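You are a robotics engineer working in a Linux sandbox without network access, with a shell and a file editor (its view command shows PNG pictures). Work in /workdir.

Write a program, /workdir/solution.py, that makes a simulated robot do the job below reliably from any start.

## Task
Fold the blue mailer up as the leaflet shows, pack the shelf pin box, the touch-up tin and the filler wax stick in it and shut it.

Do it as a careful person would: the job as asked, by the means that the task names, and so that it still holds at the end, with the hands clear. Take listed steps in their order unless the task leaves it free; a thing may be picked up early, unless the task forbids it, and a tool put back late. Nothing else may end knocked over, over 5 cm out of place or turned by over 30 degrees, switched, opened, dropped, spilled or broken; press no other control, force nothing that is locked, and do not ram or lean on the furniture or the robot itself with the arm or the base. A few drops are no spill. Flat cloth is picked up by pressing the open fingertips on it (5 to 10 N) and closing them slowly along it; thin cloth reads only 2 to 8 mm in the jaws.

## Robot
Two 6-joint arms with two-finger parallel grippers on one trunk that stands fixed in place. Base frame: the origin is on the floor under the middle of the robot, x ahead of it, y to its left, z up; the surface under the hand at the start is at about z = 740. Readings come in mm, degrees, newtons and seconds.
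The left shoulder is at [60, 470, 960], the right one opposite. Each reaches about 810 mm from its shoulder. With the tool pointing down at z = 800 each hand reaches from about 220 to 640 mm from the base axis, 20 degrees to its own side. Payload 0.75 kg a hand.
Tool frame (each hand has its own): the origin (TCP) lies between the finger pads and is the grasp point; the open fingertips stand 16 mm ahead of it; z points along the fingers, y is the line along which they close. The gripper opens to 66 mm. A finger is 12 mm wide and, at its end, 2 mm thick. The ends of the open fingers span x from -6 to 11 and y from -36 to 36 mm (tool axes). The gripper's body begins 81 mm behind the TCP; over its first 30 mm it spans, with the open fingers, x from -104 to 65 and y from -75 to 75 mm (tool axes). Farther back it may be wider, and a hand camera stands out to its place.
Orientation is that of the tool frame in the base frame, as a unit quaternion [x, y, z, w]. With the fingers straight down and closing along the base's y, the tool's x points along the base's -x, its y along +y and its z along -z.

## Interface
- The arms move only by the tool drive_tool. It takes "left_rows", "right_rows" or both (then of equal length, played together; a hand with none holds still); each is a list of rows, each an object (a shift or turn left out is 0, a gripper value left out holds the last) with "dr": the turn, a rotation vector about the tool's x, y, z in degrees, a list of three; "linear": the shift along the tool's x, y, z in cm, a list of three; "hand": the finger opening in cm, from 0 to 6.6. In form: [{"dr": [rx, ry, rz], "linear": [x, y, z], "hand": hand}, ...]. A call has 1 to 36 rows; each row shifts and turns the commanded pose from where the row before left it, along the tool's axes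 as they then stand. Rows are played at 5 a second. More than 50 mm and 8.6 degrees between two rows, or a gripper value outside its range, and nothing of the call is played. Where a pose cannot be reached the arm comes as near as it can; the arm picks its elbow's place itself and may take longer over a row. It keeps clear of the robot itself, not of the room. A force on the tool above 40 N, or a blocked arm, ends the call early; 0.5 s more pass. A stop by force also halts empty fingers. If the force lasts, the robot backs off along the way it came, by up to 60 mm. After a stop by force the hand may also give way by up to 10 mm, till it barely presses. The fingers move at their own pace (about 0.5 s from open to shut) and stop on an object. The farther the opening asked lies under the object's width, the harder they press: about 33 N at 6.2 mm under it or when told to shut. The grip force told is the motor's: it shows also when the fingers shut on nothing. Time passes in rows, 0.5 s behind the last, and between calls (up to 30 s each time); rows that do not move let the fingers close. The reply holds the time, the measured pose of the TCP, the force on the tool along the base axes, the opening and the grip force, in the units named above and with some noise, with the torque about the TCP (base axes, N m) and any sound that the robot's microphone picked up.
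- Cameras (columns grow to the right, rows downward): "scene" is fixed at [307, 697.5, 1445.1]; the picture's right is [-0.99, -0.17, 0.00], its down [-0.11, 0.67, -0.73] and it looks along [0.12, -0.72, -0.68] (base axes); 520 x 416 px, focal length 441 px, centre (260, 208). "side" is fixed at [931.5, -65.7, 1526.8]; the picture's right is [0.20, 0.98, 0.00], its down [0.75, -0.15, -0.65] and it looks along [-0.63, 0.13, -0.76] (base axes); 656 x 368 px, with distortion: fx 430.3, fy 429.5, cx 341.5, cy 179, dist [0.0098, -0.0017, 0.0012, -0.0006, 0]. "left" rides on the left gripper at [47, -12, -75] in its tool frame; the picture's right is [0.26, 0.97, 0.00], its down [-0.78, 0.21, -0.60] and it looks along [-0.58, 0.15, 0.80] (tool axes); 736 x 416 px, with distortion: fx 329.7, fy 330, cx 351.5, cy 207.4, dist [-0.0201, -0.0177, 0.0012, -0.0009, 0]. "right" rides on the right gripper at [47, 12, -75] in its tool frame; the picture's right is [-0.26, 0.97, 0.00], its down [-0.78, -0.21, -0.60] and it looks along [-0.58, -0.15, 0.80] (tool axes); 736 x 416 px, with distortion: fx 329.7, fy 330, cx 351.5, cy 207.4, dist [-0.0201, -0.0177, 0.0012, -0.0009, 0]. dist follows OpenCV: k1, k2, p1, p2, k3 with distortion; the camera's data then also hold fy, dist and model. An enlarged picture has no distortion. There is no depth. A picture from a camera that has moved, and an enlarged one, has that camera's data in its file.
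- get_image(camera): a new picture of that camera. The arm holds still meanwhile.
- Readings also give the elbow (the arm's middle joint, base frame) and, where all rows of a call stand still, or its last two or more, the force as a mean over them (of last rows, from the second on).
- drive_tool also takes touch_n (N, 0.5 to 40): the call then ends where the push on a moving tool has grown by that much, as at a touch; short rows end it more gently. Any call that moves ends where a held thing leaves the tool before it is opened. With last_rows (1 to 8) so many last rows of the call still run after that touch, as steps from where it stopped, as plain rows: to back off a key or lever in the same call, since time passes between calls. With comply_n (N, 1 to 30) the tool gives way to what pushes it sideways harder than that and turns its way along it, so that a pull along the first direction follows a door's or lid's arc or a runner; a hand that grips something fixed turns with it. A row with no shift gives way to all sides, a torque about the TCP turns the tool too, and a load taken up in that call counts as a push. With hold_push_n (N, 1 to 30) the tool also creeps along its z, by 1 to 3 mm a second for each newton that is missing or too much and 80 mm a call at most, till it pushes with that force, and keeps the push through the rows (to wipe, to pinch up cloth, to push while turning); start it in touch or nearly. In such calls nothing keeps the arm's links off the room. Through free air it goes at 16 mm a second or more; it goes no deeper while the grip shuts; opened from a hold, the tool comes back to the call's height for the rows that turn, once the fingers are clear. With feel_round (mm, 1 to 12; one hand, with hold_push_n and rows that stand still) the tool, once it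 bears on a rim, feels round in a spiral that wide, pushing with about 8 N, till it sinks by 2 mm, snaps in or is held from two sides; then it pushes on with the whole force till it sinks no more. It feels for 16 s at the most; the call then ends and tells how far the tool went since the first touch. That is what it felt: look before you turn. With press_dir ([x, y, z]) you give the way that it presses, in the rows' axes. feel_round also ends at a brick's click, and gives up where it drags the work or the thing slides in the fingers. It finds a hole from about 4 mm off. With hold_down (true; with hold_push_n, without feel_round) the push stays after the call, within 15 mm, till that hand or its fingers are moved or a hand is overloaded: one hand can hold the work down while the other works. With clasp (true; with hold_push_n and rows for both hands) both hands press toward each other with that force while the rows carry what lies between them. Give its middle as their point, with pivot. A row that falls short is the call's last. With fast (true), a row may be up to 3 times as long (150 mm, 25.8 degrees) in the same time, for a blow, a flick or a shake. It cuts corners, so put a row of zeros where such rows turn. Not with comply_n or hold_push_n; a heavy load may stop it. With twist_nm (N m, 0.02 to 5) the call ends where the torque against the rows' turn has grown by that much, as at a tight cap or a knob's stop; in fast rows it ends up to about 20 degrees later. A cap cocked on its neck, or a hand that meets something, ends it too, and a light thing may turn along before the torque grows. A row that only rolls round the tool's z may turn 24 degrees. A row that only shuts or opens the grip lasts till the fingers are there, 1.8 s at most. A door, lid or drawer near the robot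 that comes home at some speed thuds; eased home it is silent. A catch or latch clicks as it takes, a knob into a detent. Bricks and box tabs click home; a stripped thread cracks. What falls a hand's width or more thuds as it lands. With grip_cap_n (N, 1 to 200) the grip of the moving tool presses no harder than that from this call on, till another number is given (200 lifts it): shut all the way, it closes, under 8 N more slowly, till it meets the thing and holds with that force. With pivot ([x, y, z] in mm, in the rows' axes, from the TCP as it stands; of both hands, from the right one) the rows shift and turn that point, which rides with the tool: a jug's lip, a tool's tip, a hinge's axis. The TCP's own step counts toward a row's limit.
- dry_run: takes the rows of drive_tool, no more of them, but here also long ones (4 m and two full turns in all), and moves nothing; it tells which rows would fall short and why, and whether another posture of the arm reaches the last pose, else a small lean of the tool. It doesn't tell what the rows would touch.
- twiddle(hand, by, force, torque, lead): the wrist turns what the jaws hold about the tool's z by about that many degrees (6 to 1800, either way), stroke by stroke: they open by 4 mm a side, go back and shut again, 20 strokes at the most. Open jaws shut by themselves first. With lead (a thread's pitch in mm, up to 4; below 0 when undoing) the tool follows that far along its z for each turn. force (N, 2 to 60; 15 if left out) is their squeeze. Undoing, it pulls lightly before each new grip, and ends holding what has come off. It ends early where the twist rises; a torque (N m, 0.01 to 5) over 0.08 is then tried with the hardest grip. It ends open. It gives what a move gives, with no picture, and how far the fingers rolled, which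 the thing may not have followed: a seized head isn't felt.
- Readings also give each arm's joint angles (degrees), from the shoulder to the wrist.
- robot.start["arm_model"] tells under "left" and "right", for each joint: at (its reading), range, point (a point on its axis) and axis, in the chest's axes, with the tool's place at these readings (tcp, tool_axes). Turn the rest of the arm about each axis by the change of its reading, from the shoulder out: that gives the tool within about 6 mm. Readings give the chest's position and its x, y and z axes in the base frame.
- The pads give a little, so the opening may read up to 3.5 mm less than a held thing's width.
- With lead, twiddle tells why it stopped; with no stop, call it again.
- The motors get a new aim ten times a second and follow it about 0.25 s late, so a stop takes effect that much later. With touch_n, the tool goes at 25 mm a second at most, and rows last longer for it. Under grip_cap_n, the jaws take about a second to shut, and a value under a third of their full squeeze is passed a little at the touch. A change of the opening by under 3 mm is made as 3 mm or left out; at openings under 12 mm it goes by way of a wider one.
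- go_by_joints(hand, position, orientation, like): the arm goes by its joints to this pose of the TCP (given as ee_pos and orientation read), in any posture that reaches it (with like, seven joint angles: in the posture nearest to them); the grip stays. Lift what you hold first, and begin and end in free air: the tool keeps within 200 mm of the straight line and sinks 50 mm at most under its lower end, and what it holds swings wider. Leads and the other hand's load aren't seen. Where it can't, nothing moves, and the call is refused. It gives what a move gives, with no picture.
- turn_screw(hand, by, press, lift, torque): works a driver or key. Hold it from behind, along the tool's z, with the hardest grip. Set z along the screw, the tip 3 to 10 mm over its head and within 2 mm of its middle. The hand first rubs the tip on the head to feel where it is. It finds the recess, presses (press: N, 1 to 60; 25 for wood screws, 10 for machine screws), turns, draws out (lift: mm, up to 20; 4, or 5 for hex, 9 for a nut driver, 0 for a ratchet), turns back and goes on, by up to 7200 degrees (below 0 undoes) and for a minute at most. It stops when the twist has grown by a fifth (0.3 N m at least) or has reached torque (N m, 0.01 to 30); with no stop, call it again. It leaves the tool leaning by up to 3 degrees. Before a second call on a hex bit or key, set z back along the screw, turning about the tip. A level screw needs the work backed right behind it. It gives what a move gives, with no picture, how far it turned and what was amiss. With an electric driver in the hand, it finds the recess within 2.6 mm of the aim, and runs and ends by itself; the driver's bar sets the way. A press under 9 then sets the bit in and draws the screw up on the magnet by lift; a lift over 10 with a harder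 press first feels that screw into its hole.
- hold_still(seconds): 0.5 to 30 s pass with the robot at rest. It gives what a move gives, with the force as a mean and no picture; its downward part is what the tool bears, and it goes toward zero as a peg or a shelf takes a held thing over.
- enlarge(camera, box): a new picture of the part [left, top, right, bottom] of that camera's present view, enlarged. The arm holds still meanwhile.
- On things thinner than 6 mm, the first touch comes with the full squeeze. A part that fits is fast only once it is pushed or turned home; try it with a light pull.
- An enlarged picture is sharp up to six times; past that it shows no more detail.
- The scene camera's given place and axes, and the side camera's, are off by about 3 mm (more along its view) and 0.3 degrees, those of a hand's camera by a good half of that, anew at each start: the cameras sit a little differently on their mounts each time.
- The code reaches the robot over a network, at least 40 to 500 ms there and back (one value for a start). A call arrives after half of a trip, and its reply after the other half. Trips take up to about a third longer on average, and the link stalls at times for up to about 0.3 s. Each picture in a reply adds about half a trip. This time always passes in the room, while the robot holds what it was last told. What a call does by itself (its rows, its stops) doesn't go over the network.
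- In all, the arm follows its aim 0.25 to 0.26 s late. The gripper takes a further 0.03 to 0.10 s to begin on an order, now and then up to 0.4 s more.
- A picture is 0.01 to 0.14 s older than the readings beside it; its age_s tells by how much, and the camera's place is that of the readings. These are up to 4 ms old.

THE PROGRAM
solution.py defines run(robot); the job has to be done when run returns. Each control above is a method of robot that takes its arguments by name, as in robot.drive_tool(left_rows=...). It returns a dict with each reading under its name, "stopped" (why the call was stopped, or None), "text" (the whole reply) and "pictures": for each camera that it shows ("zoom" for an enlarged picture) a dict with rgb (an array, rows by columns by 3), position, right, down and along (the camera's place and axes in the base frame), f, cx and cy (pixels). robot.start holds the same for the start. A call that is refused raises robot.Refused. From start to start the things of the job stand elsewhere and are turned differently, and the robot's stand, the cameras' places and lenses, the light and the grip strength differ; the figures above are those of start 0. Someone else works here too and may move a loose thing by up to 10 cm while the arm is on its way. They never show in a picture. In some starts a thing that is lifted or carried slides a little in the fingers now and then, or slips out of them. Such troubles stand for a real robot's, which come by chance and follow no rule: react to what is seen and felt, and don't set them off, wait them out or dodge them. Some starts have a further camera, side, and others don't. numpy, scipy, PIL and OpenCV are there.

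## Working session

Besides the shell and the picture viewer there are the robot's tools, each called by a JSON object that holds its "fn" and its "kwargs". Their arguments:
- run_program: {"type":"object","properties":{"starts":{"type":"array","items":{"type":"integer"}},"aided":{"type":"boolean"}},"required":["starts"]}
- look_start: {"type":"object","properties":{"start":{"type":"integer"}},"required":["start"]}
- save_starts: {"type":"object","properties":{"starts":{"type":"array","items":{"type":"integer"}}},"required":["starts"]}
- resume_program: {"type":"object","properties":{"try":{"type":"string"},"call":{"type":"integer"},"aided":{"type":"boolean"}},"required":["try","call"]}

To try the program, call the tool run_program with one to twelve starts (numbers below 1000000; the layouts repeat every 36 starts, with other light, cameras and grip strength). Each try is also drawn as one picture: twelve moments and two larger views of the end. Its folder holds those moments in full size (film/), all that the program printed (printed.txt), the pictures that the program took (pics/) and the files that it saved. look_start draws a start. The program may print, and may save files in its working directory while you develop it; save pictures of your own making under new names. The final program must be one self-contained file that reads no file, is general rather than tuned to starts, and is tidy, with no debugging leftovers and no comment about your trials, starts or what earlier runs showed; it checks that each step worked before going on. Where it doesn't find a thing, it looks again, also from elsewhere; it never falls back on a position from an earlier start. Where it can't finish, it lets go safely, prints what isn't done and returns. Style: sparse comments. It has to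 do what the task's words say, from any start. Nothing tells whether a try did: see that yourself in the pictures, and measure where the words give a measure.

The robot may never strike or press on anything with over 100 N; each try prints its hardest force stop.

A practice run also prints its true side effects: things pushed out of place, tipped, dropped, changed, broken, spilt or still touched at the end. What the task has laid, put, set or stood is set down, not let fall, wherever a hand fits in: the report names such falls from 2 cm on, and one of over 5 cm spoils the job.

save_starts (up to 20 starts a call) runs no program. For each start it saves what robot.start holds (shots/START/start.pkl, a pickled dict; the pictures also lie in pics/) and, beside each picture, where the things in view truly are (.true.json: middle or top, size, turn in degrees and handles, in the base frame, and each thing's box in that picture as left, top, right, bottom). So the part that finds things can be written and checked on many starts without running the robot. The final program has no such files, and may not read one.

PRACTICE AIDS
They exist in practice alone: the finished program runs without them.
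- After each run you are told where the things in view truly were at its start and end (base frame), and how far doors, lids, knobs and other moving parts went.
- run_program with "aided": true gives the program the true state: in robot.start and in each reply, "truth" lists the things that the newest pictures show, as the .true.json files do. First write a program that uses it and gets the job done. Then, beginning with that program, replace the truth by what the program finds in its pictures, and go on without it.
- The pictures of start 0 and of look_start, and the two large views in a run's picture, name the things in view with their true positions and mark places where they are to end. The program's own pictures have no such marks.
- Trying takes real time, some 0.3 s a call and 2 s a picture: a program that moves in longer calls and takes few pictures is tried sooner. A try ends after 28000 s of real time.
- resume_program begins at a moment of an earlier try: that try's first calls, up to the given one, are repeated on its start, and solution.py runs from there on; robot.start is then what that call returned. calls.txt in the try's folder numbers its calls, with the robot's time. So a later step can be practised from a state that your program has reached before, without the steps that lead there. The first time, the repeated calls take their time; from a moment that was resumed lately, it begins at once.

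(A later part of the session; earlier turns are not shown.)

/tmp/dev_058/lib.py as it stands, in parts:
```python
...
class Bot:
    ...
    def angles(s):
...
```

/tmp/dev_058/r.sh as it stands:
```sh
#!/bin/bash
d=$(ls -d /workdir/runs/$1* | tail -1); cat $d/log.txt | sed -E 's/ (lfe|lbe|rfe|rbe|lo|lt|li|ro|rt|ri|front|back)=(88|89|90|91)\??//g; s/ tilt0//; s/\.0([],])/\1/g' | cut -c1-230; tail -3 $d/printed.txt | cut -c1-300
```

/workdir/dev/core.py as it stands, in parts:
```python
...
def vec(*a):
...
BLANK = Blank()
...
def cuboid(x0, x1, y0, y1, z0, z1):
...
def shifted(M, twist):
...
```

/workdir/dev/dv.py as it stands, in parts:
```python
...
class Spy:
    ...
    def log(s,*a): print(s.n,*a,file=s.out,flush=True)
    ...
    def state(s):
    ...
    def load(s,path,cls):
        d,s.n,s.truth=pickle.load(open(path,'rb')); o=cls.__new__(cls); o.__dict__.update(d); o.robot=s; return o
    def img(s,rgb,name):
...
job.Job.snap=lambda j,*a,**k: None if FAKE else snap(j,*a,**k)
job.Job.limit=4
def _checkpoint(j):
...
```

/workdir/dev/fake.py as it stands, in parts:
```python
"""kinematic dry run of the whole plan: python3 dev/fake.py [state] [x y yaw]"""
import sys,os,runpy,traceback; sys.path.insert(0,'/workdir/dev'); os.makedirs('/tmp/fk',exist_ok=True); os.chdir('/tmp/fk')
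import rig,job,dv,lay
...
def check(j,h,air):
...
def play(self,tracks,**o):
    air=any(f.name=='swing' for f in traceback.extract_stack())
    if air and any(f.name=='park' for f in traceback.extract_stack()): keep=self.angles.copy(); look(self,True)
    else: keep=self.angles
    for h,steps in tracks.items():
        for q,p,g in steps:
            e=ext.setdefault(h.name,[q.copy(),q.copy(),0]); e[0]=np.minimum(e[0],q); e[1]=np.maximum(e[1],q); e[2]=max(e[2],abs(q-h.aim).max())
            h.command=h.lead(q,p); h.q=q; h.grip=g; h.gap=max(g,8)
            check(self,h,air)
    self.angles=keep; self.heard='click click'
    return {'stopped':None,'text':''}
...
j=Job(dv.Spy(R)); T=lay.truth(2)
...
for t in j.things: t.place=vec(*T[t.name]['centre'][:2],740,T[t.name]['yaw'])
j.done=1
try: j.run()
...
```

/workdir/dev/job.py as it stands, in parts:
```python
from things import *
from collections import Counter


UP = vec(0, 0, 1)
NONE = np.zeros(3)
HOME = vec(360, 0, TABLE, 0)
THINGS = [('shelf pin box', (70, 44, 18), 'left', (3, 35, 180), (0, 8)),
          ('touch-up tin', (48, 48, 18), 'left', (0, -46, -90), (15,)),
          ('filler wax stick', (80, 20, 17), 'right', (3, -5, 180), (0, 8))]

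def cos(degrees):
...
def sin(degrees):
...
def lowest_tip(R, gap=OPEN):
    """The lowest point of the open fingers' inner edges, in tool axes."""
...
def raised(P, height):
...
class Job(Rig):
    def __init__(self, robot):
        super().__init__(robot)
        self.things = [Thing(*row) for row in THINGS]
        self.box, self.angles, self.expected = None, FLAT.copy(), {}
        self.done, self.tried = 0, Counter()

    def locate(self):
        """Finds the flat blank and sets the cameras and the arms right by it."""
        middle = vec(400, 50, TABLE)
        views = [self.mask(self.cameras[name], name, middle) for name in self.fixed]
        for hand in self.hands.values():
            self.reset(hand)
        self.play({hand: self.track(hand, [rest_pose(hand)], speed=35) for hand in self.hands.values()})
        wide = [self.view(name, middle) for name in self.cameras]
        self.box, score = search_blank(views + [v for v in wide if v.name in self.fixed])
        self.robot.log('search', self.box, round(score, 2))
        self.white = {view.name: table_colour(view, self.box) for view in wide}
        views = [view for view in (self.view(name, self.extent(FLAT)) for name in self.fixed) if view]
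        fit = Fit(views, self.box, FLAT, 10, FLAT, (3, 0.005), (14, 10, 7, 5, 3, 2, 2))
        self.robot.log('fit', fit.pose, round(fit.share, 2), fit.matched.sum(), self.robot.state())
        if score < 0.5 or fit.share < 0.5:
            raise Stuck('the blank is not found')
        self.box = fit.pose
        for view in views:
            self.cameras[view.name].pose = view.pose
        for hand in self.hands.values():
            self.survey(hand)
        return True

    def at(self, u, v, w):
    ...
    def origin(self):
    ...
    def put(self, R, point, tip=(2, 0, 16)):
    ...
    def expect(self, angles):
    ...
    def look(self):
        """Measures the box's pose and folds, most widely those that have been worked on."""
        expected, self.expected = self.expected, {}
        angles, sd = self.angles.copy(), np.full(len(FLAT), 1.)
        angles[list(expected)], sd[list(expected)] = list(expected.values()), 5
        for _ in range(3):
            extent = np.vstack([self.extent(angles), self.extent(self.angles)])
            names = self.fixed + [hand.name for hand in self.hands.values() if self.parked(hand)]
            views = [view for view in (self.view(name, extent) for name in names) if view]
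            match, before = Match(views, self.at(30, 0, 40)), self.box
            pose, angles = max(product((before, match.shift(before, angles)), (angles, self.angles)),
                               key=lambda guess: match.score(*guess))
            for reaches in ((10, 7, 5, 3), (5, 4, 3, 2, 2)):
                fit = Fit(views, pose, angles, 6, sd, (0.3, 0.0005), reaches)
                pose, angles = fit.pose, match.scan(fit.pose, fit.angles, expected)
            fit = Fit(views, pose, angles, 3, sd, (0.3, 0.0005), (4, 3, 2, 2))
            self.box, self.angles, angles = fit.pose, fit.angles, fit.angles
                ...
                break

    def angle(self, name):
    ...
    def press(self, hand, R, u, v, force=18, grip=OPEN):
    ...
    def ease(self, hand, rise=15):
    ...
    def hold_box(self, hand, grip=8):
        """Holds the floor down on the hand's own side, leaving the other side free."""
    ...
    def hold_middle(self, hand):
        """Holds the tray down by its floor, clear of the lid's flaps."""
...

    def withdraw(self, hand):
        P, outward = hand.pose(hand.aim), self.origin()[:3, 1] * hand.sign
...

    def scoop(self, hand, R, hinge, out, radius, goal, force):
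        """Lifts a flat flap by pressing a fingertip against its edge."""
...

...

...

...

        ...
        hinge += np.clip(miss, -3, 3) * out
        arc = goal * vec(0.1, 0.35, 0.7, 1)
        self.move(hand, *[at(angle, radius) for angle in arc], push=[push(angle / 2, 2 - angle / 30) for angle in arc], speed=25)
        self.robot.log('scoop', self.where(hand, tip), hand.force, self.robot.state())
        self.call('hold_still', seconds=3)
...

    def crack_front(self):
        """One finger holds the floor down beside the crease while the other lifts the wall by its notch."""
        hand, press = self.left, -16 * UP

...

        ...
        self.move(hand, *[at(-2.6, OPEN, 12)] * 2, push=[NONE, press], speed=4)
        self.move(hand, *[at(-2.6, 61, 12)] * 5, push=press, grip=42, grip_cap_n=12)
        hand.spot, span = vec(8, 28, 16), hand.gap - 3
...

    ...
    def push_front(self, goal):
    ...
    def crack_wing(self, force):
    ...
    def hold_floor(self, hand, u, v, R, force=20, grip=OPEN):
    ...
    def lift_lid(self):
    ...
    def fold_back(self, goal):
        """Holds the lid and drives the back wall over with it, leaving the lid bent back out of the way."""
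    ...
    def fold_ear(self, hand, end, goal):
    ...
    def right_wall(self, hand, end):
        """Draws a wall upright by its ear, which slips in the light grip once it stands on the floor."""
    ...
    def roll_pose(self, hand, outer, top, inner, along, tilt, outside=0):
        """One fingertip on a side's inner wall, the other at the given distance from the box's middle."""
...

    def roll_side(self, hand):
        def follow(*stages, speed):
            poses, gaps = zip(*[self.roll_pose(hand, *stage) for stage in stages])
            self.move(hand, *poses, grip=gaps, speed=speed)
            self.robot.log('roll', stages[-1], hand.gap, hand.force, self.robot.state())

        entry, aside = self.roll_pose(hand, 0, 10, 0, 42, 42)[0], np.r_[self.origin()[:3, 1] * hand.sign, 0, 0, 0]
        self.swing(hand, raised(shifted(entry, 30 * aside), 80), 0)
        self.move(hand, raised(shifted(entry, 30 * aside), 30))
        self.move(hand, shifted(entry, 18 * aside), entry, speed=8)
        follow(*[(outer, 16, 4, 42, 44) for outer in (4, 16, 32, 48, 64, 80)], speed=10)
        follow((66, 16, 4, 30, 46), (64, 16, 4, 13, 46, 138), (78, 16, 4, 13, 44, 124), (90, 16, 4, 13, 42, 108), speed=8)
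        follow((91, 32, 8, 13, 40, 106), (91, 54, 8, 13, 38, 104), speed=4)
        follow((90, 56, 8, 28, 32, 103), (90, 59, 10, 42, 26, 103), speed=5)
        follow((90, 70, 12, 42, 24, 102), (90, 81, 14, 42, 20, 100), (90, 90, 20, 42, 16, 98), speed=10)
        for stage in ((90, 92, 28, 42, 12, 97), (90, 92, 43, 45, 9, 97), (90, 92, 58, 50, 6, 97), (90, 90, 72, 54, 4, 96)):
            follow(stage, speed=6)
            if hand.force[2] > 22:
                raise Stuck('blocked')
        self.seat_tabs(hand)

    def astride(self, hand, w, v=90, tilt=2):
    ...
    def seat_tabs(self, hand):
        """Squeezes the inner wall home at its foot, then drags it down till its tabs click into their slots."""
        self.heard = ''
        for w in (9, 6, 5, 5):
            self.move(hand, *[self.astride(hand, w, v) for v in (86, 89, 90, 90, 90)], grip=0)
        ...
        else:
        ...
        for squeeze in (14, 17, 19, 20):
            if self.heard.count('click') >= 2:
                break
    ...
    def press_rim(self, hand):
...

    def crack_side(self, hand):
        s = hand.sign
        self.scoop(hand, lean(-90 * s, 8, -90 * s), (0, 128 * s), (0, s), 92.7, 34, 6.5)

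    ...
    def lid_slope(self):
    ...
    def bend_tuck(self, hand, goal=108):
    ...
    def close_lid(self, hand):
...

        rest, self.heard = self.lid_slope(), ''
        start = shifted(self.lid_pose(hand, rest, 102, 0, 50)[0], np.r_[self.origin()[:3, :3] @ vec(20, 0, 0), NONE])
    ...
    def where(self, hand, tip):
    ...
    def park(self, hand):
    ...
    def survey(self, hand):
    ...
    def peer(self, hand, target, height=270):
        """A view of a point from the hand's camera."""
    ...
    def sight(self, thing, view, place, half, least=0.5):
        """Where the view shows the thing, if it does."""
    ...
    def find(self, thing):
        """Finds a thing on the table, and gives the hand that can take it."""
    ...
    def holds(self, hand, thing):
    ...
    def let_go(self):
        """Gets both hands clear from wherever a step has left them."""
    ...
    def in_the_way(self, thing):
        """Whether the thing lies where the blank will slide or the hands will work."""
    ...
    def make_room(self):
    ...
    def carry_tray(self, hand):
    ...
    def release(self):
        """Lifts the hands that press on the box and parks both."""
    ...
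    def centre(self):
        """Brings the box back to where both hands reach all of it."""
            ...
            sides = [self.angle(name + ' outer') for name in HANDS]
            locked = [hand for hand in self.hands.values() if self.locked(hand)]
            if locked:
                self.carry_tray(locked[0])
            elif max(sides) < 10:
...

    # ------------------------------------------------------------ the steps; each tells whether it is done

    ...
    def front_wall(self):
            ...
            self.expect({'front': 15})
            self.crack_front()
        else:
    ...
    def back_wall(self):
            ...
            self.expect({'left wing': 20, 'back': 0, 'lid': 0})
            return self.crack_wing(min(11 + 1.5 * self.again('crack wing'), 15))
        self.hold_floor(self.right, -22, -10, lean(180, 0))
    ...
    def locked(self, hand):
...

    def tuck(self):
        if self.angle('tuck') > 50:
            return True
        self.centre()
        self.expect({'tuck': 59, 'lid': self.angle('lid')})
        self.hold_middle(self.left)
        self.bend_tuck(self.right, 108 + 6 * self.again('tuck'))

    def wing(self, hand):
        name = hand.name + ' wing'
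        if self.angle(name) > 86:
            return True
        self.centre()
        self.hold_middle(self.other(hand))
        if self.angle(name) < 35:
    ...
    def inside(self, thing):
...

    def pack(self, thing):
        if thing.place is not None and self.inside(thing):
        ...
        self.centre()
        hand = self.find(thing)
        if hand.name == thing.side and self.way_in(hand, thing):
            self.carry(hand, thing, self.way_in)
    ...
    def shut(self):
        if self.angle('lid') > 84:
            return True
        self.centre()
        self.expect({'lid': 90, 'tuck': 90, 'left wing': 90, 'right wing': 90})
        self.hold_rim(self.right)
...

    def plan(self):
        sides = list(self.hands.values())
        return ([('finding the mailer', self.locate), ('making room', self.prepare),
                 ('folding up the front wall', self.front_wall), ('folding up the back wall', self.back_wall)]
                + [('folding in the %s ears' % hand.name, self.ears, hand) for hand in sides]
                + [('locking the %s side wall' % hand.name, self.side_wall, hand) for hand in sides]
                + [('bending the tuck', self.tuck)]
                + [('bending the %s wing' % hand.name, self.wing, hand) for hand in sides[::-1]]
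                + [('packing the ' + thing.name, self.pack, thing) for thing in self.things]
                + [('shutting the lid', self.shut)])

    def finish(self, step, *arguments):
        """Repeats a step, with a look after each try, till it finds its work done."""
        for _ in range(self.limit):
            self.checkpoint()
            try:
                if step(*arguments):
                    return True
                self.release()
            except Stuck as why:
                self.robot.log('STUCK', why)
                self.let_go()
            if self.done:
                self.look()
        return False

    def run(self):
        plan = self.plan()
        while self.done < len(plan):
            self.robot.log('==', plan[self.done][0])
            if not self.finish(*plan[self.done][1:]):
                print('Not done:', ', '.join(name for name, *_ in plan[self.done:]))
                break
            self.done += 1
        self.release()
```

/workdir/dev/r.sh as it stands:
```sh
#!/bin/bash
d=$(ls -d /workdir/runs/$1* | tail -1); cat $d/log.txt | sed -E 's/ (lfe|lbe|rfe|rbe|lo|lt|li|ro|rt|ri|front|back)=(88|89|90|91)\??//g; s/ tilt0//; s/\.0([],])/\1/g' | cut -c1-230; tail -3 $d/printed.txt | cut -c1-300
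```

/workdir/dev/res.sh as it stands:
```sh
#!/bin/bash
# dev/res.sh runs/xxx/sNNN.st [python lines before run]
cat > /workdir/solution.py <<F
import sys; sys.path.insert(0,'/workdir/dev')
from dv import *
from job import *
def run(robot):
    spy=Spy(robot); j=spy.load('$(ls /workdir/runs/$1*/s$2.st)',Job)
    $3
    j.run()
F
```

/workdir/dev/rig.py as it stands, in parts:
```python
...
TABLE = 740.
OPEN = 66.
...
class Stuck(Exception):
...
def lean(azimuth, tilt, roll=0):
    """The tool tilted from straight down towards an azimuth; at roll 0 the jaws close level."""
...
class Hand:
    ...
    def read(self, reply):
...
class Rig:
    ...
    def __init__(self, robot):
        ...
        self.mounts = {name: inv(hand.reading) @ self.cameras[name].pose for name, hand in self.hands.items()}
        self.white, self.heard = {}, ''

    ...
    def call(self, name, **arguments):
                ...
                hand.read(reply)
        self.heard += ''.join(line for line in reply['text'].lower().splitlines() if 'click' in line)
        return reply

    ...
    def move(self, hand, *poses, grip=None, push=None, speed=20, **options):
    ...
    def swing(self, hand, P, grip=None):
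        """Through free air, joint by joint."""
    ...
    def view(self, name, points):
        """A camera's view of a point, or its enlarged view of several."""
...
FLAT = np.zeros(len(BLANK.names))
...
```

```bash
cd /workdir; cat > solution.py <<'E'
import sys; sys.path.insert(0,'/workdir/dev')
from dv import *
from job import *
def probe(j,hand,tilt,force):
    s=hand.sign; R=lean(-90*s,tilt,-90*s); hinge,out,tip,radius=vec(176,82*s,0),vec(0,s,0),lowest_tip(R),52.3
    other=j.other(hand); holder=lean(80*s,35)
    j.swing(other, j.put(holder, [172, -35*s, 90]), OPEN)
    j.press(other, holder, 172, -35*s, 22)
    way=lambda a: cos(a)*out+sin(a)*UP
    at=lambda a,r,up=0: j.put(R,hinge+r*way(a)+up*UP,tip)
    push=lambda a,up: j.origin()[:3,:3]@(up*UP-force*way(a))
    def note(x):
        j.view(hand.name,j.at(176,115*s,10)+cuboid(-10,10,-10,10,-10,10))
        T=j.robot.truth; a=T[hand.name+' wing']['now']
        e=vec(82,1.5)+52.3*vec(cos(a),sin(a))+1.5*vec(sin(a),-cos(a))
        j.robot.log(x,j.robot.t,j.where(hand,tip),hand.force,a,hand.name+' wing' in j.robot.fresh,T['lid']['now'],'edge',e, hand.drift)
    j.swing(hand, at(0, radius + 10, 70), OPEN)
    j.move(hand, at(0, radius + 5, 12))
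    j.move(hand, at(0, radius + 5), push=-4 * UP, speed=4); note('down')
    j.move(hand, at(0, radius), push=push(0, -3), speed=2); note('touch')
    hinge += np.clip((j.where(hand, tip) - hinge) @ out - radius, -3, 3) * out
    for a in (1,4,8,12,16,20,25,30,36,42):
        j.move(hand,at(a,radius),push=push(a/2,1.5),speed=25); note(a)
    j.move(hand,at(25,radius+25))
    j.release(); note('end')
def run(robot):
    spy=Spy(robot); j=spy.load('/workdir/runs/062_start38/s156.st',Job)
    probe(j,j.left,25,8.5)
    probe(j,j.right,25,8.5)
E
```

```text
(no output)
```

{"fn": "resume_program", "kwargs": {"try": "062_start38", "call": 156, "aided": true}}

```text
start 38: the program ran to its end; ended at 428 s after 66 calls; force stops 0; side effects: none; picture: runs/065_start38/film.png
truly, at the start (base frame, mm): blue mailer middle [355.0, 51.0, 741.0], turned -98.0 degrees; shelf pin box middle [428.0, 408.0, 749.0], turned -58.0 degrees; blue mailer inside top [359.0, 51.0, 743.0], turned -98.0 degrees; touch-up tin middle [602.0, 251.0, 749.0], turned -122.0 degrees; filler wax stick middle [445.0, -258.0, 748.0], turned -22.0 degrees; blue mailer left wall top middle [376.0, 208.0, 741.0], turned to 0.0 degrees (shut 90.0, open 0.0); blue mailer left inner wall middle [381.0, 241.0, 741.0], turned to 0.0 degrees (shut 90.0, open 0.0); blue mailer left outer wall middle [372.0, 174.0, 741.0], turned to -0.0 degrees (shut 90.0, open 0.0); blue mailer left front ear middle [288.0, 176.0, 741.0], turned to -0.0 degrees (shut 90.0, open 0.0); blue mailer left back ear middle [453.0, 153.0, 741.0], turned to 0.0 degrees (shut 90.0, open 0.0); blue mailer right front ear middle [257.0, -50.0, 741.0], turned to -0.0 degrees (shut 90.0, open 0.0); blue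 mailer right outer wall middle [338.0, -71.0, 741.0], turned to -0.0 degrees (shut 90.0, open 0.0); blue mailer right wall top middle [333.0, -105.0, 741.0], turned to 0.0 degrees (shut 90.0, open 0.0); blue mailer right inner wall middle [328.0, -138.0, 741.0], turned to 0.0 degrees (shut 90.0, open 0.0); blue mailer front wall middle [271.0, 63.0, 741.0], turned to 0.0 degrees (shut 90.0, open 0.0); blue mailer right back ear middle [421.0, -73.0, 741.0], turned to 0.0 degrees (shut 90.0, open 0.0)
truly, at the end (base frame, mm): blue mailer middle [364.0, 6.0, 742.0], turned -92.0 degrees; shelf pin box middle [428.0, 408.0, 749.0], turned -58.0 degrees; blue mailer inside top [368.0, 6.0, 743.0], turned -92.0 degrees; touch-up tin middle [336.0, 494.0, 749.0], turned -121.0 degrees; filler wax stick middle [515.0, -299.0, 748.0], turned -22.0 degrees; blue mailer left front ear middle [303.0, 118.0, 771.0], turned to -32.0 degrees (shut 90.0, open 0.0); blue mailer right front ear middle [295.0, -102.0, 771.0], turned to -32.0 degrees (shut 90.0, open 0.0); blue mailer right inner wall middle [357.0, -185.0, 742.0], turned to -0.0 degrees (shut 90.0, open 0.0); blue mailer left inner wall middle [371.0, 197.0, 742.0], turned to -0.0 degrees (shut 90.0, open 0.0); blue mailer left wall top middle [370.0, 164.0, 742.0], turned to 0.2 degrees (shut 90.0, open 0.0); blue mailer right wall top middle [359.0, -152.0, 742.0], turned to 0.2 degrees (shut 90.0, open 0.0); blue mailer left outer wall middle [369.0, 130.0, 742.0], turned to 0.1 degrees (shut 90.0, open 0.0); blue mailer right outer wall middle [360.0, -118.0, 742.0], turned to 0.0 degrees (shut 90.0, open 0.0)
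truly, parts that move: blue mailer left wall top turns from 90 (shut) to 0 (open) degrees: 0 at the start, 0 to 0.2 on the way, 0.2 at the end; blue mailer left inner wall turns from 90 (shut) to 0 (open) degrees: 0 at the start, 0 to 0 on the way, -0 at the end; blue mailer left outer wall turns from 90 (shut) to 0 (open) degrees: -0 at the start, -0 to 0.1 on the way, 0.1 at the end; blue mailer left front ear turns from 90 (shut) to 0 (open) degrees: -0 at the start, -32 to -0 on the way, -32 at the end; blue mailer left back ear turns from 90 (shut) to 0 (open) degrees: 0 at the start, 0 to 0.1 on the way, 0.1 at the end; blue mailer right front ear turns from 90 (shut) to 0 (open) degrees: -0 at the start, -32 to -0 on the way, -32 at the end; blue mailer right outer wall turns from 90 (shut) to 0 (open) degrees: -0 at the start, -0 to -0 on the way, 0 at the end; blue mailer right wall top turns from 90 (shut) to 0 (open) degrees: 0 at the start, 0 to 0.2 on the way, 0.2 at the end
```

```bash
cd /workdir; dev/r.sh 065 | head -60
```

```text
163 down 363.5 [174.5 140.7   0. ] [-8.1  5.8  8.7] 0.0 True 0.0 edge [134.3   0. ] [ 1.   1.  -0.5  1.  -1.  -1. ]
165 touch 365.1 [173.6 133.   -0. ] [-15.3  16.2   5.1] 0.0 True 0.0 edge [134.3   0. ] [ 1.   1.  -1.  -0.8  1.   1. ]
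167 1 366.3 [173.8 132.7   0.1] [-9.6 15.   0.8] 0.2 True 0.0 edge [134.3   0.2] [ 1.  1. -1. -1.  1.  1.]
169 4 367.5 [175.9 131.3   7.1] [ 0.8 10.4 -4.1] 10.6 True 0.0 edge [133.7   9.6] [ 1. -1. -1. -1.  1.  1.]
171 8 368.7 [169.4 112.4  20.5] [-0.5  1.4 -3.2] 0.0 True 0.0 edge [134.3   0. ] [ 1. -1. -1. -1.  1.  1.]
173 12 369.9 [171.  111.6  23.1] [-1.2  1.  -3.6] 0.0 True 0.0 edge [134.3   0. ] [ 1. -1. -1. -1.  1.  1.]
175 16 371.1 [170.8 110.5  26.2] [-0.2 -0.4 -4.2] 0.0 True 0.0 edge [134.3   0. ] [ 1. -1. -1. -1.  1.  1.]
177 20 372.3 [171.2 110.2  29.9] [ 1.   0.6 -3.8] 0.0 True 0.0 edge [134.3   0. ] [ 1. -1. -1. -1.  1.  1.]
179 25 373.5 [171.1 108.3  34.7] [-1.9  1.1 -3.2] 0.0 True 0.0 edge [134.3   0. ] [ 1. -1. -1. -1.  1.  1.]
181 30 374.7 [170.4 106.8  39. ] [-2.6  1.5 -4.1] 0.0 True 0.0 edge [134.3   0. ] [ 1. -1. -1. -1.  1.  1.]
183 36 375.9 [170.8 104.6  42.7] [-2.6  1.7 -3.7] 0.0 True 0.0 edge [134.3   0. ] [ 1. -1. -1. -1.  1.  1.]
185 42 377.1 [169.8 102.3  44.6] [-5.7  4.5 -2. ] 0.0 True 0.0 edge [134.3   0. ] [ 1.  -0.4 -1.  -1.   1.   1. ]
189 end 388.8 [-56.  304.  384.2] [ 4.4 -3.6  3.2] 0.0 False 0.0 edge [134.3   0. ] [ 1. -1.  1. -1.  1. -1.]
196 down 402.8 [ 174.8 -140.5   -0.1] [-13.1  -9.4  10.6] 0.1 True 0.0 edge [134.3   0.1] [ 1.  1. -1.  1. -1. -1.]
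198 touch 404.4 [ 174.  -133.6    0.1] [ -9.4 -13.1   6.9] 0.1 True 0.0 edge [134.3   0.1] [ 1.  1. -1. -1.  1.  1.]
200 1 405.6 [ 174.3 -133.6    1.2] [ -6.7 -12.8   2.4] 1.1 True 0.0 edge [134.3   1. ] [ 1.   0.8 -1.  -1.   1.   1. ]
202 4 406.8 [ 174.5 -133.3    3. ] [ -2.6 -11.1  -5. ] 3.8 True 0.0 edge [134.3   3.5] [ 1. -1. -1. -1.  1.  1.]
204 8 408.0 [ 174.7 -133.1    7. ] [ -3.1 -10.   -3.7] 7.8 True 0.0 edge [134.    7.1] [ 1. -1. -1. -1.  1.  1.]
206 12 409.2 [ 174.9 -132.    11.4] [ -0.8 -10.2  -4.5] 12.6 True 0.0 edge [133.4  11.4] [ 1. -1. -1. -1.  1.  1.]
208 16 410.5 [ 175.1 -131.1   15.5] [-2.  -9.3 -2.6] 17.4 True 0.0 edge [132.4  15.7] [ 1. -1. -1. -1.  1.  1.]
210 20 411.7 [ 172.4 -121.9   22.8] [ 0.5  0.9 -4.2] 4.5 True 0.0 edge [134.3   4.1] [ 1. -1. -1. -1.  1.  1.]
212 25 412.9 [ 168.3 -112.8   28. ] [ 0.4 -0.8 -4.3] 4.5 True 0.0 edge [134.3   4.1] [ 1. -1. -1. -1.  1.  1.]
214 30 414.1 [ 167.8 -111.1   30.7] [ 0.2 -0.3 -4.4] 4.5 True 0.0 edge [134.3   4.1] [ 1. -1. -1. -1.  1.  1.]
216 36 415.3 [ 166.8 -108.3   34.2] [-0.6 -0.1 -4.1] 4.5 True 0.0 edge [134.3   4.1] [ 1. -1. -1. -1.  1.  1.]
218 42 416.5 [ 167.  -105.8   40.4] [ 0.1  0.7 -1.7] 4.5 True 0.0 edge [134.3   4.1] [ 1.  -0.8 -1.  -1.   1.   1. ]
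222 end 428.0 [ -33.4 -314.8  383.9] [6.1 3.6 4.1] 4.5 False 0.0 edge [134.3   4.1] [ 1. -1.  1. -1.  1. -1.]
```

```bash
cd /workdir; python3 - <<'E'
s=open('dev/job.py').read()
def rep(a,b,n=1):
    global s
    assert s.count(a)>=1,a
    s=s.replace(a,b)
def between(a,b,new):
    global s
    i=s.index(a); k=s.index(b,i); s=s[:i]+new+s[k:]
between("        arc = goal * vec(0.1, 0.35","        self.robot.log('scoop'",'''        arc = goal * np.linspace(0.05, 1, 14)
        self.move(hand, *[at(angle, radius) for angle in arc], push=[push(angle / 2, 1) for angle in arc], speed=8)
''')
rep("def crack_front(self):","def crack_front(self, force):")
rep("hand, press = self.left, -16 * UP","hand, press = self.left, -1.35 * force * UP")
rep("grip=42, grip_cap_n=12)","grip=42, grip_cap_n=force)")
rep("self.crack_front()","self.crack_front(min(14 + 2 * self.again('crack front'), 19))")
rep("min(11 + 1.5 * self.again('crack wing'), 15)","min(13 + 1.5 * self.again('crack wing'), 17)")
rep('''    def crack_side(self, hand):''','''    def crack_side(self, hand, force):''')
rep("92.7, 34, 6.5)","92.7, 34, force)")
between("    def roll_side(self, hand):","        follow((66, 16, 4, 30, 46)",'''    def roll_side(self, hand):
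        """Raises the outer wall, breaks the crease at its top, and turns the inner wall down over the ears."""
        rest = self.side(hand)

        def follow(*stages, speed):
            poses, gaps = zip(*[self.roll_pose(hand, *np.maximum(stage[:3], rest), *stage[3:]) for stage in stages])
            self.move(hand, *poses, grip=gaps, speed=speed)
            self.robot.log('roll', stages[-1], hand.gap, hand.force, self.robot.state())

        entry, slope = self.roll_pose(hand, *np.maximum((0, 10, 0), rest), 42, 42)[0], np.clip(sum(rest) - 90, 0, 60)
        aside = np.r_[self.origin()[:3, :3] @ vec(0, hand.sign * cos(slope), sin(slope)), NONE]
        self.swing(hand, raised(shifted(entry, 30 * aside), 80), 0)
        self.move(hand, raised(shifted(entry, 30 * aside), 30))
        self.move(hand, shifted(entry, 18 * aside), entry, speed=8)
        follow(*[(outer, 16, 4, 42, 44) for outer in (4, 16, 32, 48, 64, 80)], speed=10)
''')
rep('''                raise Stuck('blocked')
        self.seat_tabs(hand)
''','''                raise Stuck('the inner wall is blocked')
''')
rep('''        self.heard = ''
        for w in (9, 6, 5, 5):''','''        for w in (9, 6, 5, 5):''')
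rep("if self.heard.count('click') >= 2:","if self.clicks >= 2:")
rep("rest, self.heard = self.lid_slope(), ''","rest = self.lid_slope()")
s=s.replace("self.heard","self.clicks")
rep("        self.done, self.tried = 0, Counter()","        self.done, self.tried, self.locked, self.settled = 0, Counter(), [], []")
rep("angles[list(expected)], sd[list(expected)] = list(expected.values()), 5","angles[list(expected)], sd[list(expected)], sd[self.settled] = list(expected.values()), 5, 0")
rep('''            locked = [hand for hand in self.hands.values() if self.locked(hand)]
            if locked:
                self.carry_tray(locked[0])''','''            if self.locked:
                self.carry_tray(self.hands[self.locked[0]])''')
between("    # ------------------------------------------------------------ the steps","    def tuck(self):",'''    # ------------------------------------------------------------ the steps, each with its check

    def again(self, name):
        """How often this has been tried before."""
        self.tried[name] += 1
        return self.tried[name] - 1

    def bent(self, name, least, slack):
        return self.angle(name) > least - slack * self.tried[name]

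    def prepare(self):
        for thing in self.things:
            self.find(thing)
        self.make_room()

    def prepared(self):
        return all(thing.place is not None and not self.in_the_way(thing) for thing in self.things)

    def front_wall(self):
        if self.angle('front') < 8:
            self.expect({'front': 15})
            self.crack_front(min(14 + 2 * self.again('crack front'), 19))
        else:
            self.expect({'front': 92, 'left front ear': -20, 'right front ear': -20})
            self.hold_floor(self.right, 62, -50, lean(90, 35))
            self.push_front(min(156 + 5 * self.again('front'), 163))

    def back_wall(self):
        if self.angle('back') < 20 and self.angle('left wing') < 9:
            self.expect({'left wing': 20, 'back': 0, 'lid': 0})
            return self.crack_wing(min(13 + 1.5 * self.again('crack wing'), 17))
        self.hold_floor(self.right, -22, -10, lean(180, 0))
        if self.angle('back') < 28:
            self.expect({'back': 44, 'lid': 1, 'left wing': 20})
            self.lift_lid()
            self.park(self.left)
            self.look()
        if self.angle('back') > 24:
            self.expect({'back': 92, 'lid': -52, 'left wing': 15, 'left back ear': -20, 'right back ear': -20})
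            self.fold_back(min(156 + 5 * self.again('back'), 163))

    def open_ears(self, hand):
        names = {end: '%s %s ear' % (hand.name, wall) for end, wall in WALLS.items()}
        return {end: name for end, name in names.items() if not self.bent(name, 80, 3)}

    def ears(self, hand):
        ears = self.open_ears(hand)
        self.expect({**{wall: self.angle(wall) - 6 for wall in WALLS.values()}, **dict.fromkeys(ears.values(), 90)})
        self.hold_floor(self.other(hand), -15, -40 * hand.sign, lean(180, 0), grip=36)
        for end, name in ears.items():
            self.fold_ear(hand, end, min(150 + 6 * self.again(name), 162))

    def side(self, hand):
        return vec(*[self.angle(hand.name + part) for part in SIDE])

    def side_locked(self, hand):
        """A side wall is locked when it stands square and its tabs have clicked; it is then taken as fixed."""
        outer, top, inner = self.side(hand)
        if abs(outer - 90) > 9 or abs(top + inner - 180) > 14:
            return False
        if self.clicks < 2 and (abs(top - 90) > 8 or self.tried[hand.name + ' tabs'] < 3):
            return False
        self.locked.append(hand.name)
        self.settled += [BLANK.index[hand.name + part] for part in SIDE + (' front ear', ' back ear')]
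        self.angles[self.settled], self.clicks = 90, 0
        return True

    def side_wall(self, hand):
        holder, names = self.other(hand), [hand.name + part for part in SIDE]
        self.hold_box(holder)
        if not self.locked and self.angle(names[0]) < 25:
            leaning = {end: wall for end, wall in WALLS.items() if self.angle(wall) < 85 - 2 * self.tried[end]}
            for end, wall in leaning.items():
                self.again(end)
                self.expect({wall: 86, '%s %s ear' % (hand.name, wall): 90})
                self.right_wall(hand, end)
            if leaning:
                return
        if self.side(hand) @ (2, 1, 1) < 7:
            self.expect(dict(zip(names, (0, 10, 0))))
            self.crack_side(hand, min(8 + 1.5 * self.again(names[1]), 13))
            self.park(hand)
            self.look()
        if self.side(hand) @ (2, 1, 1) < 7:
            return
        self.expect({**dict.fromkeys(names, 90), 'front': 89, 'back': 89})
        if sum(self.side(hand)) < 240:
            self.clicks = 0
            self.roll_side(hand)
        else:
            self.swing(hand, self.astride(hand, 110, 84), 40)
            self.move(hand, self.astride(hand, 12, 84), speed=10)
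        self.again(hand.name + ' tabs')
        self.seat_tabs(hand)
        self.ease(holder, 110)
        self.park(holder)
        self.press_rim(hand)

''')
between("    def tuck(self):","    def wing(self, hand):",'''    def tuck(self):
        self.expect({'tuck': 59, 'lid': self.angle('lid')})
        self.hold_middle(self.left)
        self.bend_tuck(self.right, 108 + 6 * self.again('tuck'))

''')
rep('''        if self.angle(name) > 86:
            return True
        self.centre()
''','')
between("    def pack(self, thing):","        hand = self.find(thing)\n        if hand.name == thing.side",'''    def packed(self, thing):
        if thing.place is not None and self.inside(thing):
            hand, middle = self.hands[thing.side], vec(*self.at(0, thing.berth[1], 3), 0)
            thing.place = self.sight(thing, self.peer(hand, middle[:3]), middle, 70, 0.35)
        return thing.place is not None and self.inside(thing)

    def pack(self, thing):
''')
rep('''        if self.angle('lid') > 84:
            return True
        self.centre()
''','')
s=s[:s.index("    def plan(self):")]+'''    def plan(self):
        """The steps in their order: what each is called, its check, and what is done while the check fails."""
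        steps = [('finding the mailer', lambda: self.surveyed, self.locate),
                 ('making room', self.prepared, self.prepare),
                 ('folding up the front wall', partial(self.bent, 'front', 88, 4), self.front_wall),
                 ('folding up the back wall', partial(self.bent, 'back', 88, 4), self.back_wall)]
        steps += [('folding in the %s ears' % name, lambda hand=hand: not self.open_ears(hand), partial(self.ears, hand))
                  for name, hand in self.hands.items()]
        steps += [('locking the %s side wall' % name, partial(self.side_locked, hand), partial(self.side_wall, hand))
                  for name, hand in self.hands.items()]
        steps += [('bending the tuck', partial(self.bent, 'tuck', 50, 1), self.tuck)]
        steps += [('bending the %s wing' % name, partial(self.bent, name + ' wing', 87, 1), partial(self.wing, hand))
                  for name, hand in reversed(self.hands.items())]
        steps += [('packing the ' + thing.name, partial(self.packed, thing), partial(self.pack, thing))
                  for thing in self.things]
        return steps + [('shutting the lid', partial(self.bent, 'lid', 84, 0), self.shut)]

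    def finish(self, check, work):
        """Repeats a step's work, with a look after each try, till its check holds."""
        for left in range(self.limit, -1, -1):
            self.checkpoint()
            try:
                if check():
                    return True
                if not left:
                    break
                if self.done > 1:
                    self.centre()
                work()
                self.release()
            except Stuck as why:
                self.robot.log('STUCK', why)
                self.let_go()
            if self.surveyed:
                self.look()
        return False

    def run(self):
        plan = self.plan()
        while self.done < len(plan):
            self.robot.log('==', plan[self.done][0])
            if not self.finish(*plan[self.done][1:]):
                print('Not done:', ', '.join(name for name, *_ in plan[self.done:]))
                break
            self.done += 1
        self.release()
'''
rep('''            self.survey(hand)
        return True
''','''            self.survey(hand)
        self.surveyed = True
''')
rep("self.box, self.angles, self.expected = None, FLAT.copy(), {}","self.box, self.angles, self.expected, self.surveyed = None, FLAT.copy(), {}, False")
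rep("from collections import Counter\n","from collections import Counter\nfrom functools import partial\n")
rep("HOME = vec(360, 0, TABLE, 0)\n","HOME = vec(360, 0, TABLE, 0)\nWALLS = {-1: 'front', 1: 'back'}\nSIDE = (' outer', ' top', ' inner')\n")
between("    def withdraw(self, hand):","    def scoop(","")
open('dev/job.py','w').write(s)
s=open('dev/rig.py').read()
rep("self.white, self.heard = {}, ''","self.white, self.clicks = {}, 0")
rep("        self.heard += ''.join(line for line in reply['text'].lower().splitlines() if 'click' in line)\n","        self.clicks += str(reply.get('heard', '')).count('click')\n")
open('dev/rig.py','w').write(s)
s=open('dev/fake.py').read()
rep("self.heard='click click'","self.clicks=2"); rep("j.done=1","j.done=1; j.surveyed=True")
open('dev/fake.py','w').write(s)
s=open('dev/dv.py').read()
rep("job.Job.limit=4","job.Job.limit=6")
rep("o=cls.__new__(cls); o.__dict__.update(d)","o=cls.__new__(cls); o.__dict__.update(dict(clicks=0,locked=[],settled=[],surveyed=True)); o.__dict__.update(d)")
open('dev/dv.py','w').write(s)
E
python3 dev/fake.py | cut -c1-150; dev/res.sh 062 291
```

```text
left [  -4.  -16.   37.  -46.   12. -156.] [ 63.  64. 147. 138. 111. 140.] step 13.9
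right [   7.   -9.   54.  -19.   21. -156.] [ 61.  60. 148. 139. 109. 140.] step 11.3
CLOSE front_wall:837 push_front:203 (12, 'left', 'block/block')
CLOSE front_wall:837 push_front:204 (10, 'left', 'block/block')
CLOSE back_wall:851 fold_back:259 (6, 'left', 'rail/table')
CLOSE back_wall:851 fold_back:262 (9, 'left', 'rail/table')
CLOSE roll_side:348 follow:334 (6, 'right', 'rail/cam')
CLOSE side_wall:905 seat_tabs:358 (6, 'right', 'rail/cam')
CLOSE side_wall:905 seat_tabs:367 (10, 'right', 'rail/cam')
CLOSE side_wall:905 seat_tabs:378 (10, 'left', 'rail/cam')
CLOSE side_wall:906 ease:115 (10, 'left', 'cam/rail')
```

{"fn": "resume_program", "kwargs": {"try": "062_start38", "call": 291, "aided": true}}

```text
start 38: the program ran to its end; ended at 2103 s after 565 calls; force stops 0; side effects: none; picture: runs/066_start38/film.png
truly, at the start (base frame, mm): blue mailer middle [355.0, 51.0, 741.0], turned -98.0 degrees; shelf pin box middle [428.0, 408.0, 749.0], turned -58.0 degrees; blue mailer inside top [359.0, 51.0, 743.0], turned -98.0 degrees; touch-up tin middle [602.0, 251.0, 749.0], turned -122.0 degrees; filler wax stick middle [445.0, -258.0, 748.0], turned -22.0 degrees; blue mailer left wall top middle [376.0, 208.0, 741.0], turned to 0.0 degrees (shut 90.0, open 0.0); blue mailer left inner wall middle [381.0, 241.0, 741.0], turned to 0.0 degrees (shut 90.0, open 0.0); blue mailer left outer wall middle [372.0, 174.0, 741.0], turned to -0.0 degrees (shut 90.0, open 0.0); blue mailer left front ear middle [288.0, 176.0, 741.0], turned to -0.0 degrees (shut 90.0, open 0.0); blue mailer left back ear middle [453.0, 153.0, 741.0], turned to 0.0 degrees (shut 90.0, open 0.0); blue mailer right front ear middle [257.0, -50.0, 741.0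], turned to -0.0 degrees (shut 90.0, open 0.0); blue mailer right outer wall middle [338.0, -71.0, 741.0], turned to -0.0 degrees (shut 90.0, open 0.0); blue mailer right wall top middle [333.0, -105.0, 741.0], turned to 0.0 degrees (shut 90.0, open 0.0); blue mailer right inner wall middle [328.0, -138.0, 741.0], turned to 0.0 degrees (shut 90.0, open 0.0); blue mailer front wall middle [271.0, 63.0, 741.0], turned to 0.0 degrees (shut 90.0, open 0.0); blue mailer right back ear middle [421.0, -73.0, 741.0], turned to 0.0 degrees (shut 90.0, open 0.0)
truly, at the end (base frame, mm): blue mailer middle [364.0, 3.0, 741.0], turned -90.0 degrees; shelf pin box middle [368.0, 42.0, 752.0], turned -180.0 degrees; blue mailer inside top [368.0, 3.0, 743.0], turned -90.0 degrees; touch-up tin middle [364.0, -43.0, 752.0], turned 113.0 degrees; filler wax stick middle [369.0, -1.0, 751.0], turned 1.0 degrees; blue mailer right wall top middle [364.0, -87.0, 802.0], turned to 93.1 degrees (shut 90.0, open 0.0); blue mailer left wall top middle [364.0, 94.0, 803.0], turned to 88.7 degrees (shut 90.0, open 0.0); blue mailer right front ear middle [334.0, -87.0, 771.0], turned to 89.7 degrees (shut 90.0, open 0.0); blue mailer left front ear middle [334.0, 93.0, 771.0], turned to 89.5 degrees (shut 90.0, open 0.0); blue mailer right outer wall middle [364.0, -90.0, 772.0], turned to 89.6 degrees (shut 90.0, open 0.0); blue mailer left outer wall middle [364.0, 97.0, 772.0], turned to 89.5 degrees (shut 90.0, open 0.0); blue mailer left lid wing middle [365.0, 86.0, 778.0], turned to 89.0 degrees (shut 90.0, open 0.0); blue mailer right lid wing middle [365.0, -75.0, 778.0], turned to 99.9 degrees (shut 90.0, open 0.0); blue mailer right inner wall middle [364.0, -83.0, 772.0],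 turned to 86.3 degrees (shut 90.0, open 0.0); blue mailer left inner wall middle [364.0, 90.0, 773.0], turned to 90.6 degrees (shut 90.0, open 0.0); blue mailer right back ear middle [394.0, -87.0, 770.0], turned to 89.5 degrees (shut 90.0, open 0.0)
truly, parts that move: blue mailer left wall top turns from 90 (shut) to 0 (open) degrees: 0 at the start, 0 to 98 on the way, 88.7 at the end; blue mailer left inner wall turns from 90 (shut) to 0 (open) degrees: 0 at the start, -1 to 110.6 on the way, 90.6 at the end; blue mailer left outer wall turns from 90 (shut) to 0 (open) degrees: -0 at the start, -0 to 90.4 on the way, 89.5 at the end; blue mailer left front ear turns from 90 (shut) to 0 (open) degrees: -0 at the start, -0 to 90 on the way, 89.5 at the end; blue mailer left back ear turns from 90 (shut) to 0 (open) degrees: 0 at the start, 0 to 90.1 on the way, 89.5 at the end; blue mailer right front ear turns from 90 (shut) to 0 (open) degrees: -0 at the start, -0 to 95 on the way, 89.7 at the end; blue mailer right outer wall turns from 90 (shut) to 0 (open) degrees: -0 at the start, -0 to 90.5 on the way, 89.6 at the end; blue mailer right wall top turns from 90 (shut) to 0 (open) degrees: 0 at the start, 0 to 98.8 on the way, 93.1 at the end
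```

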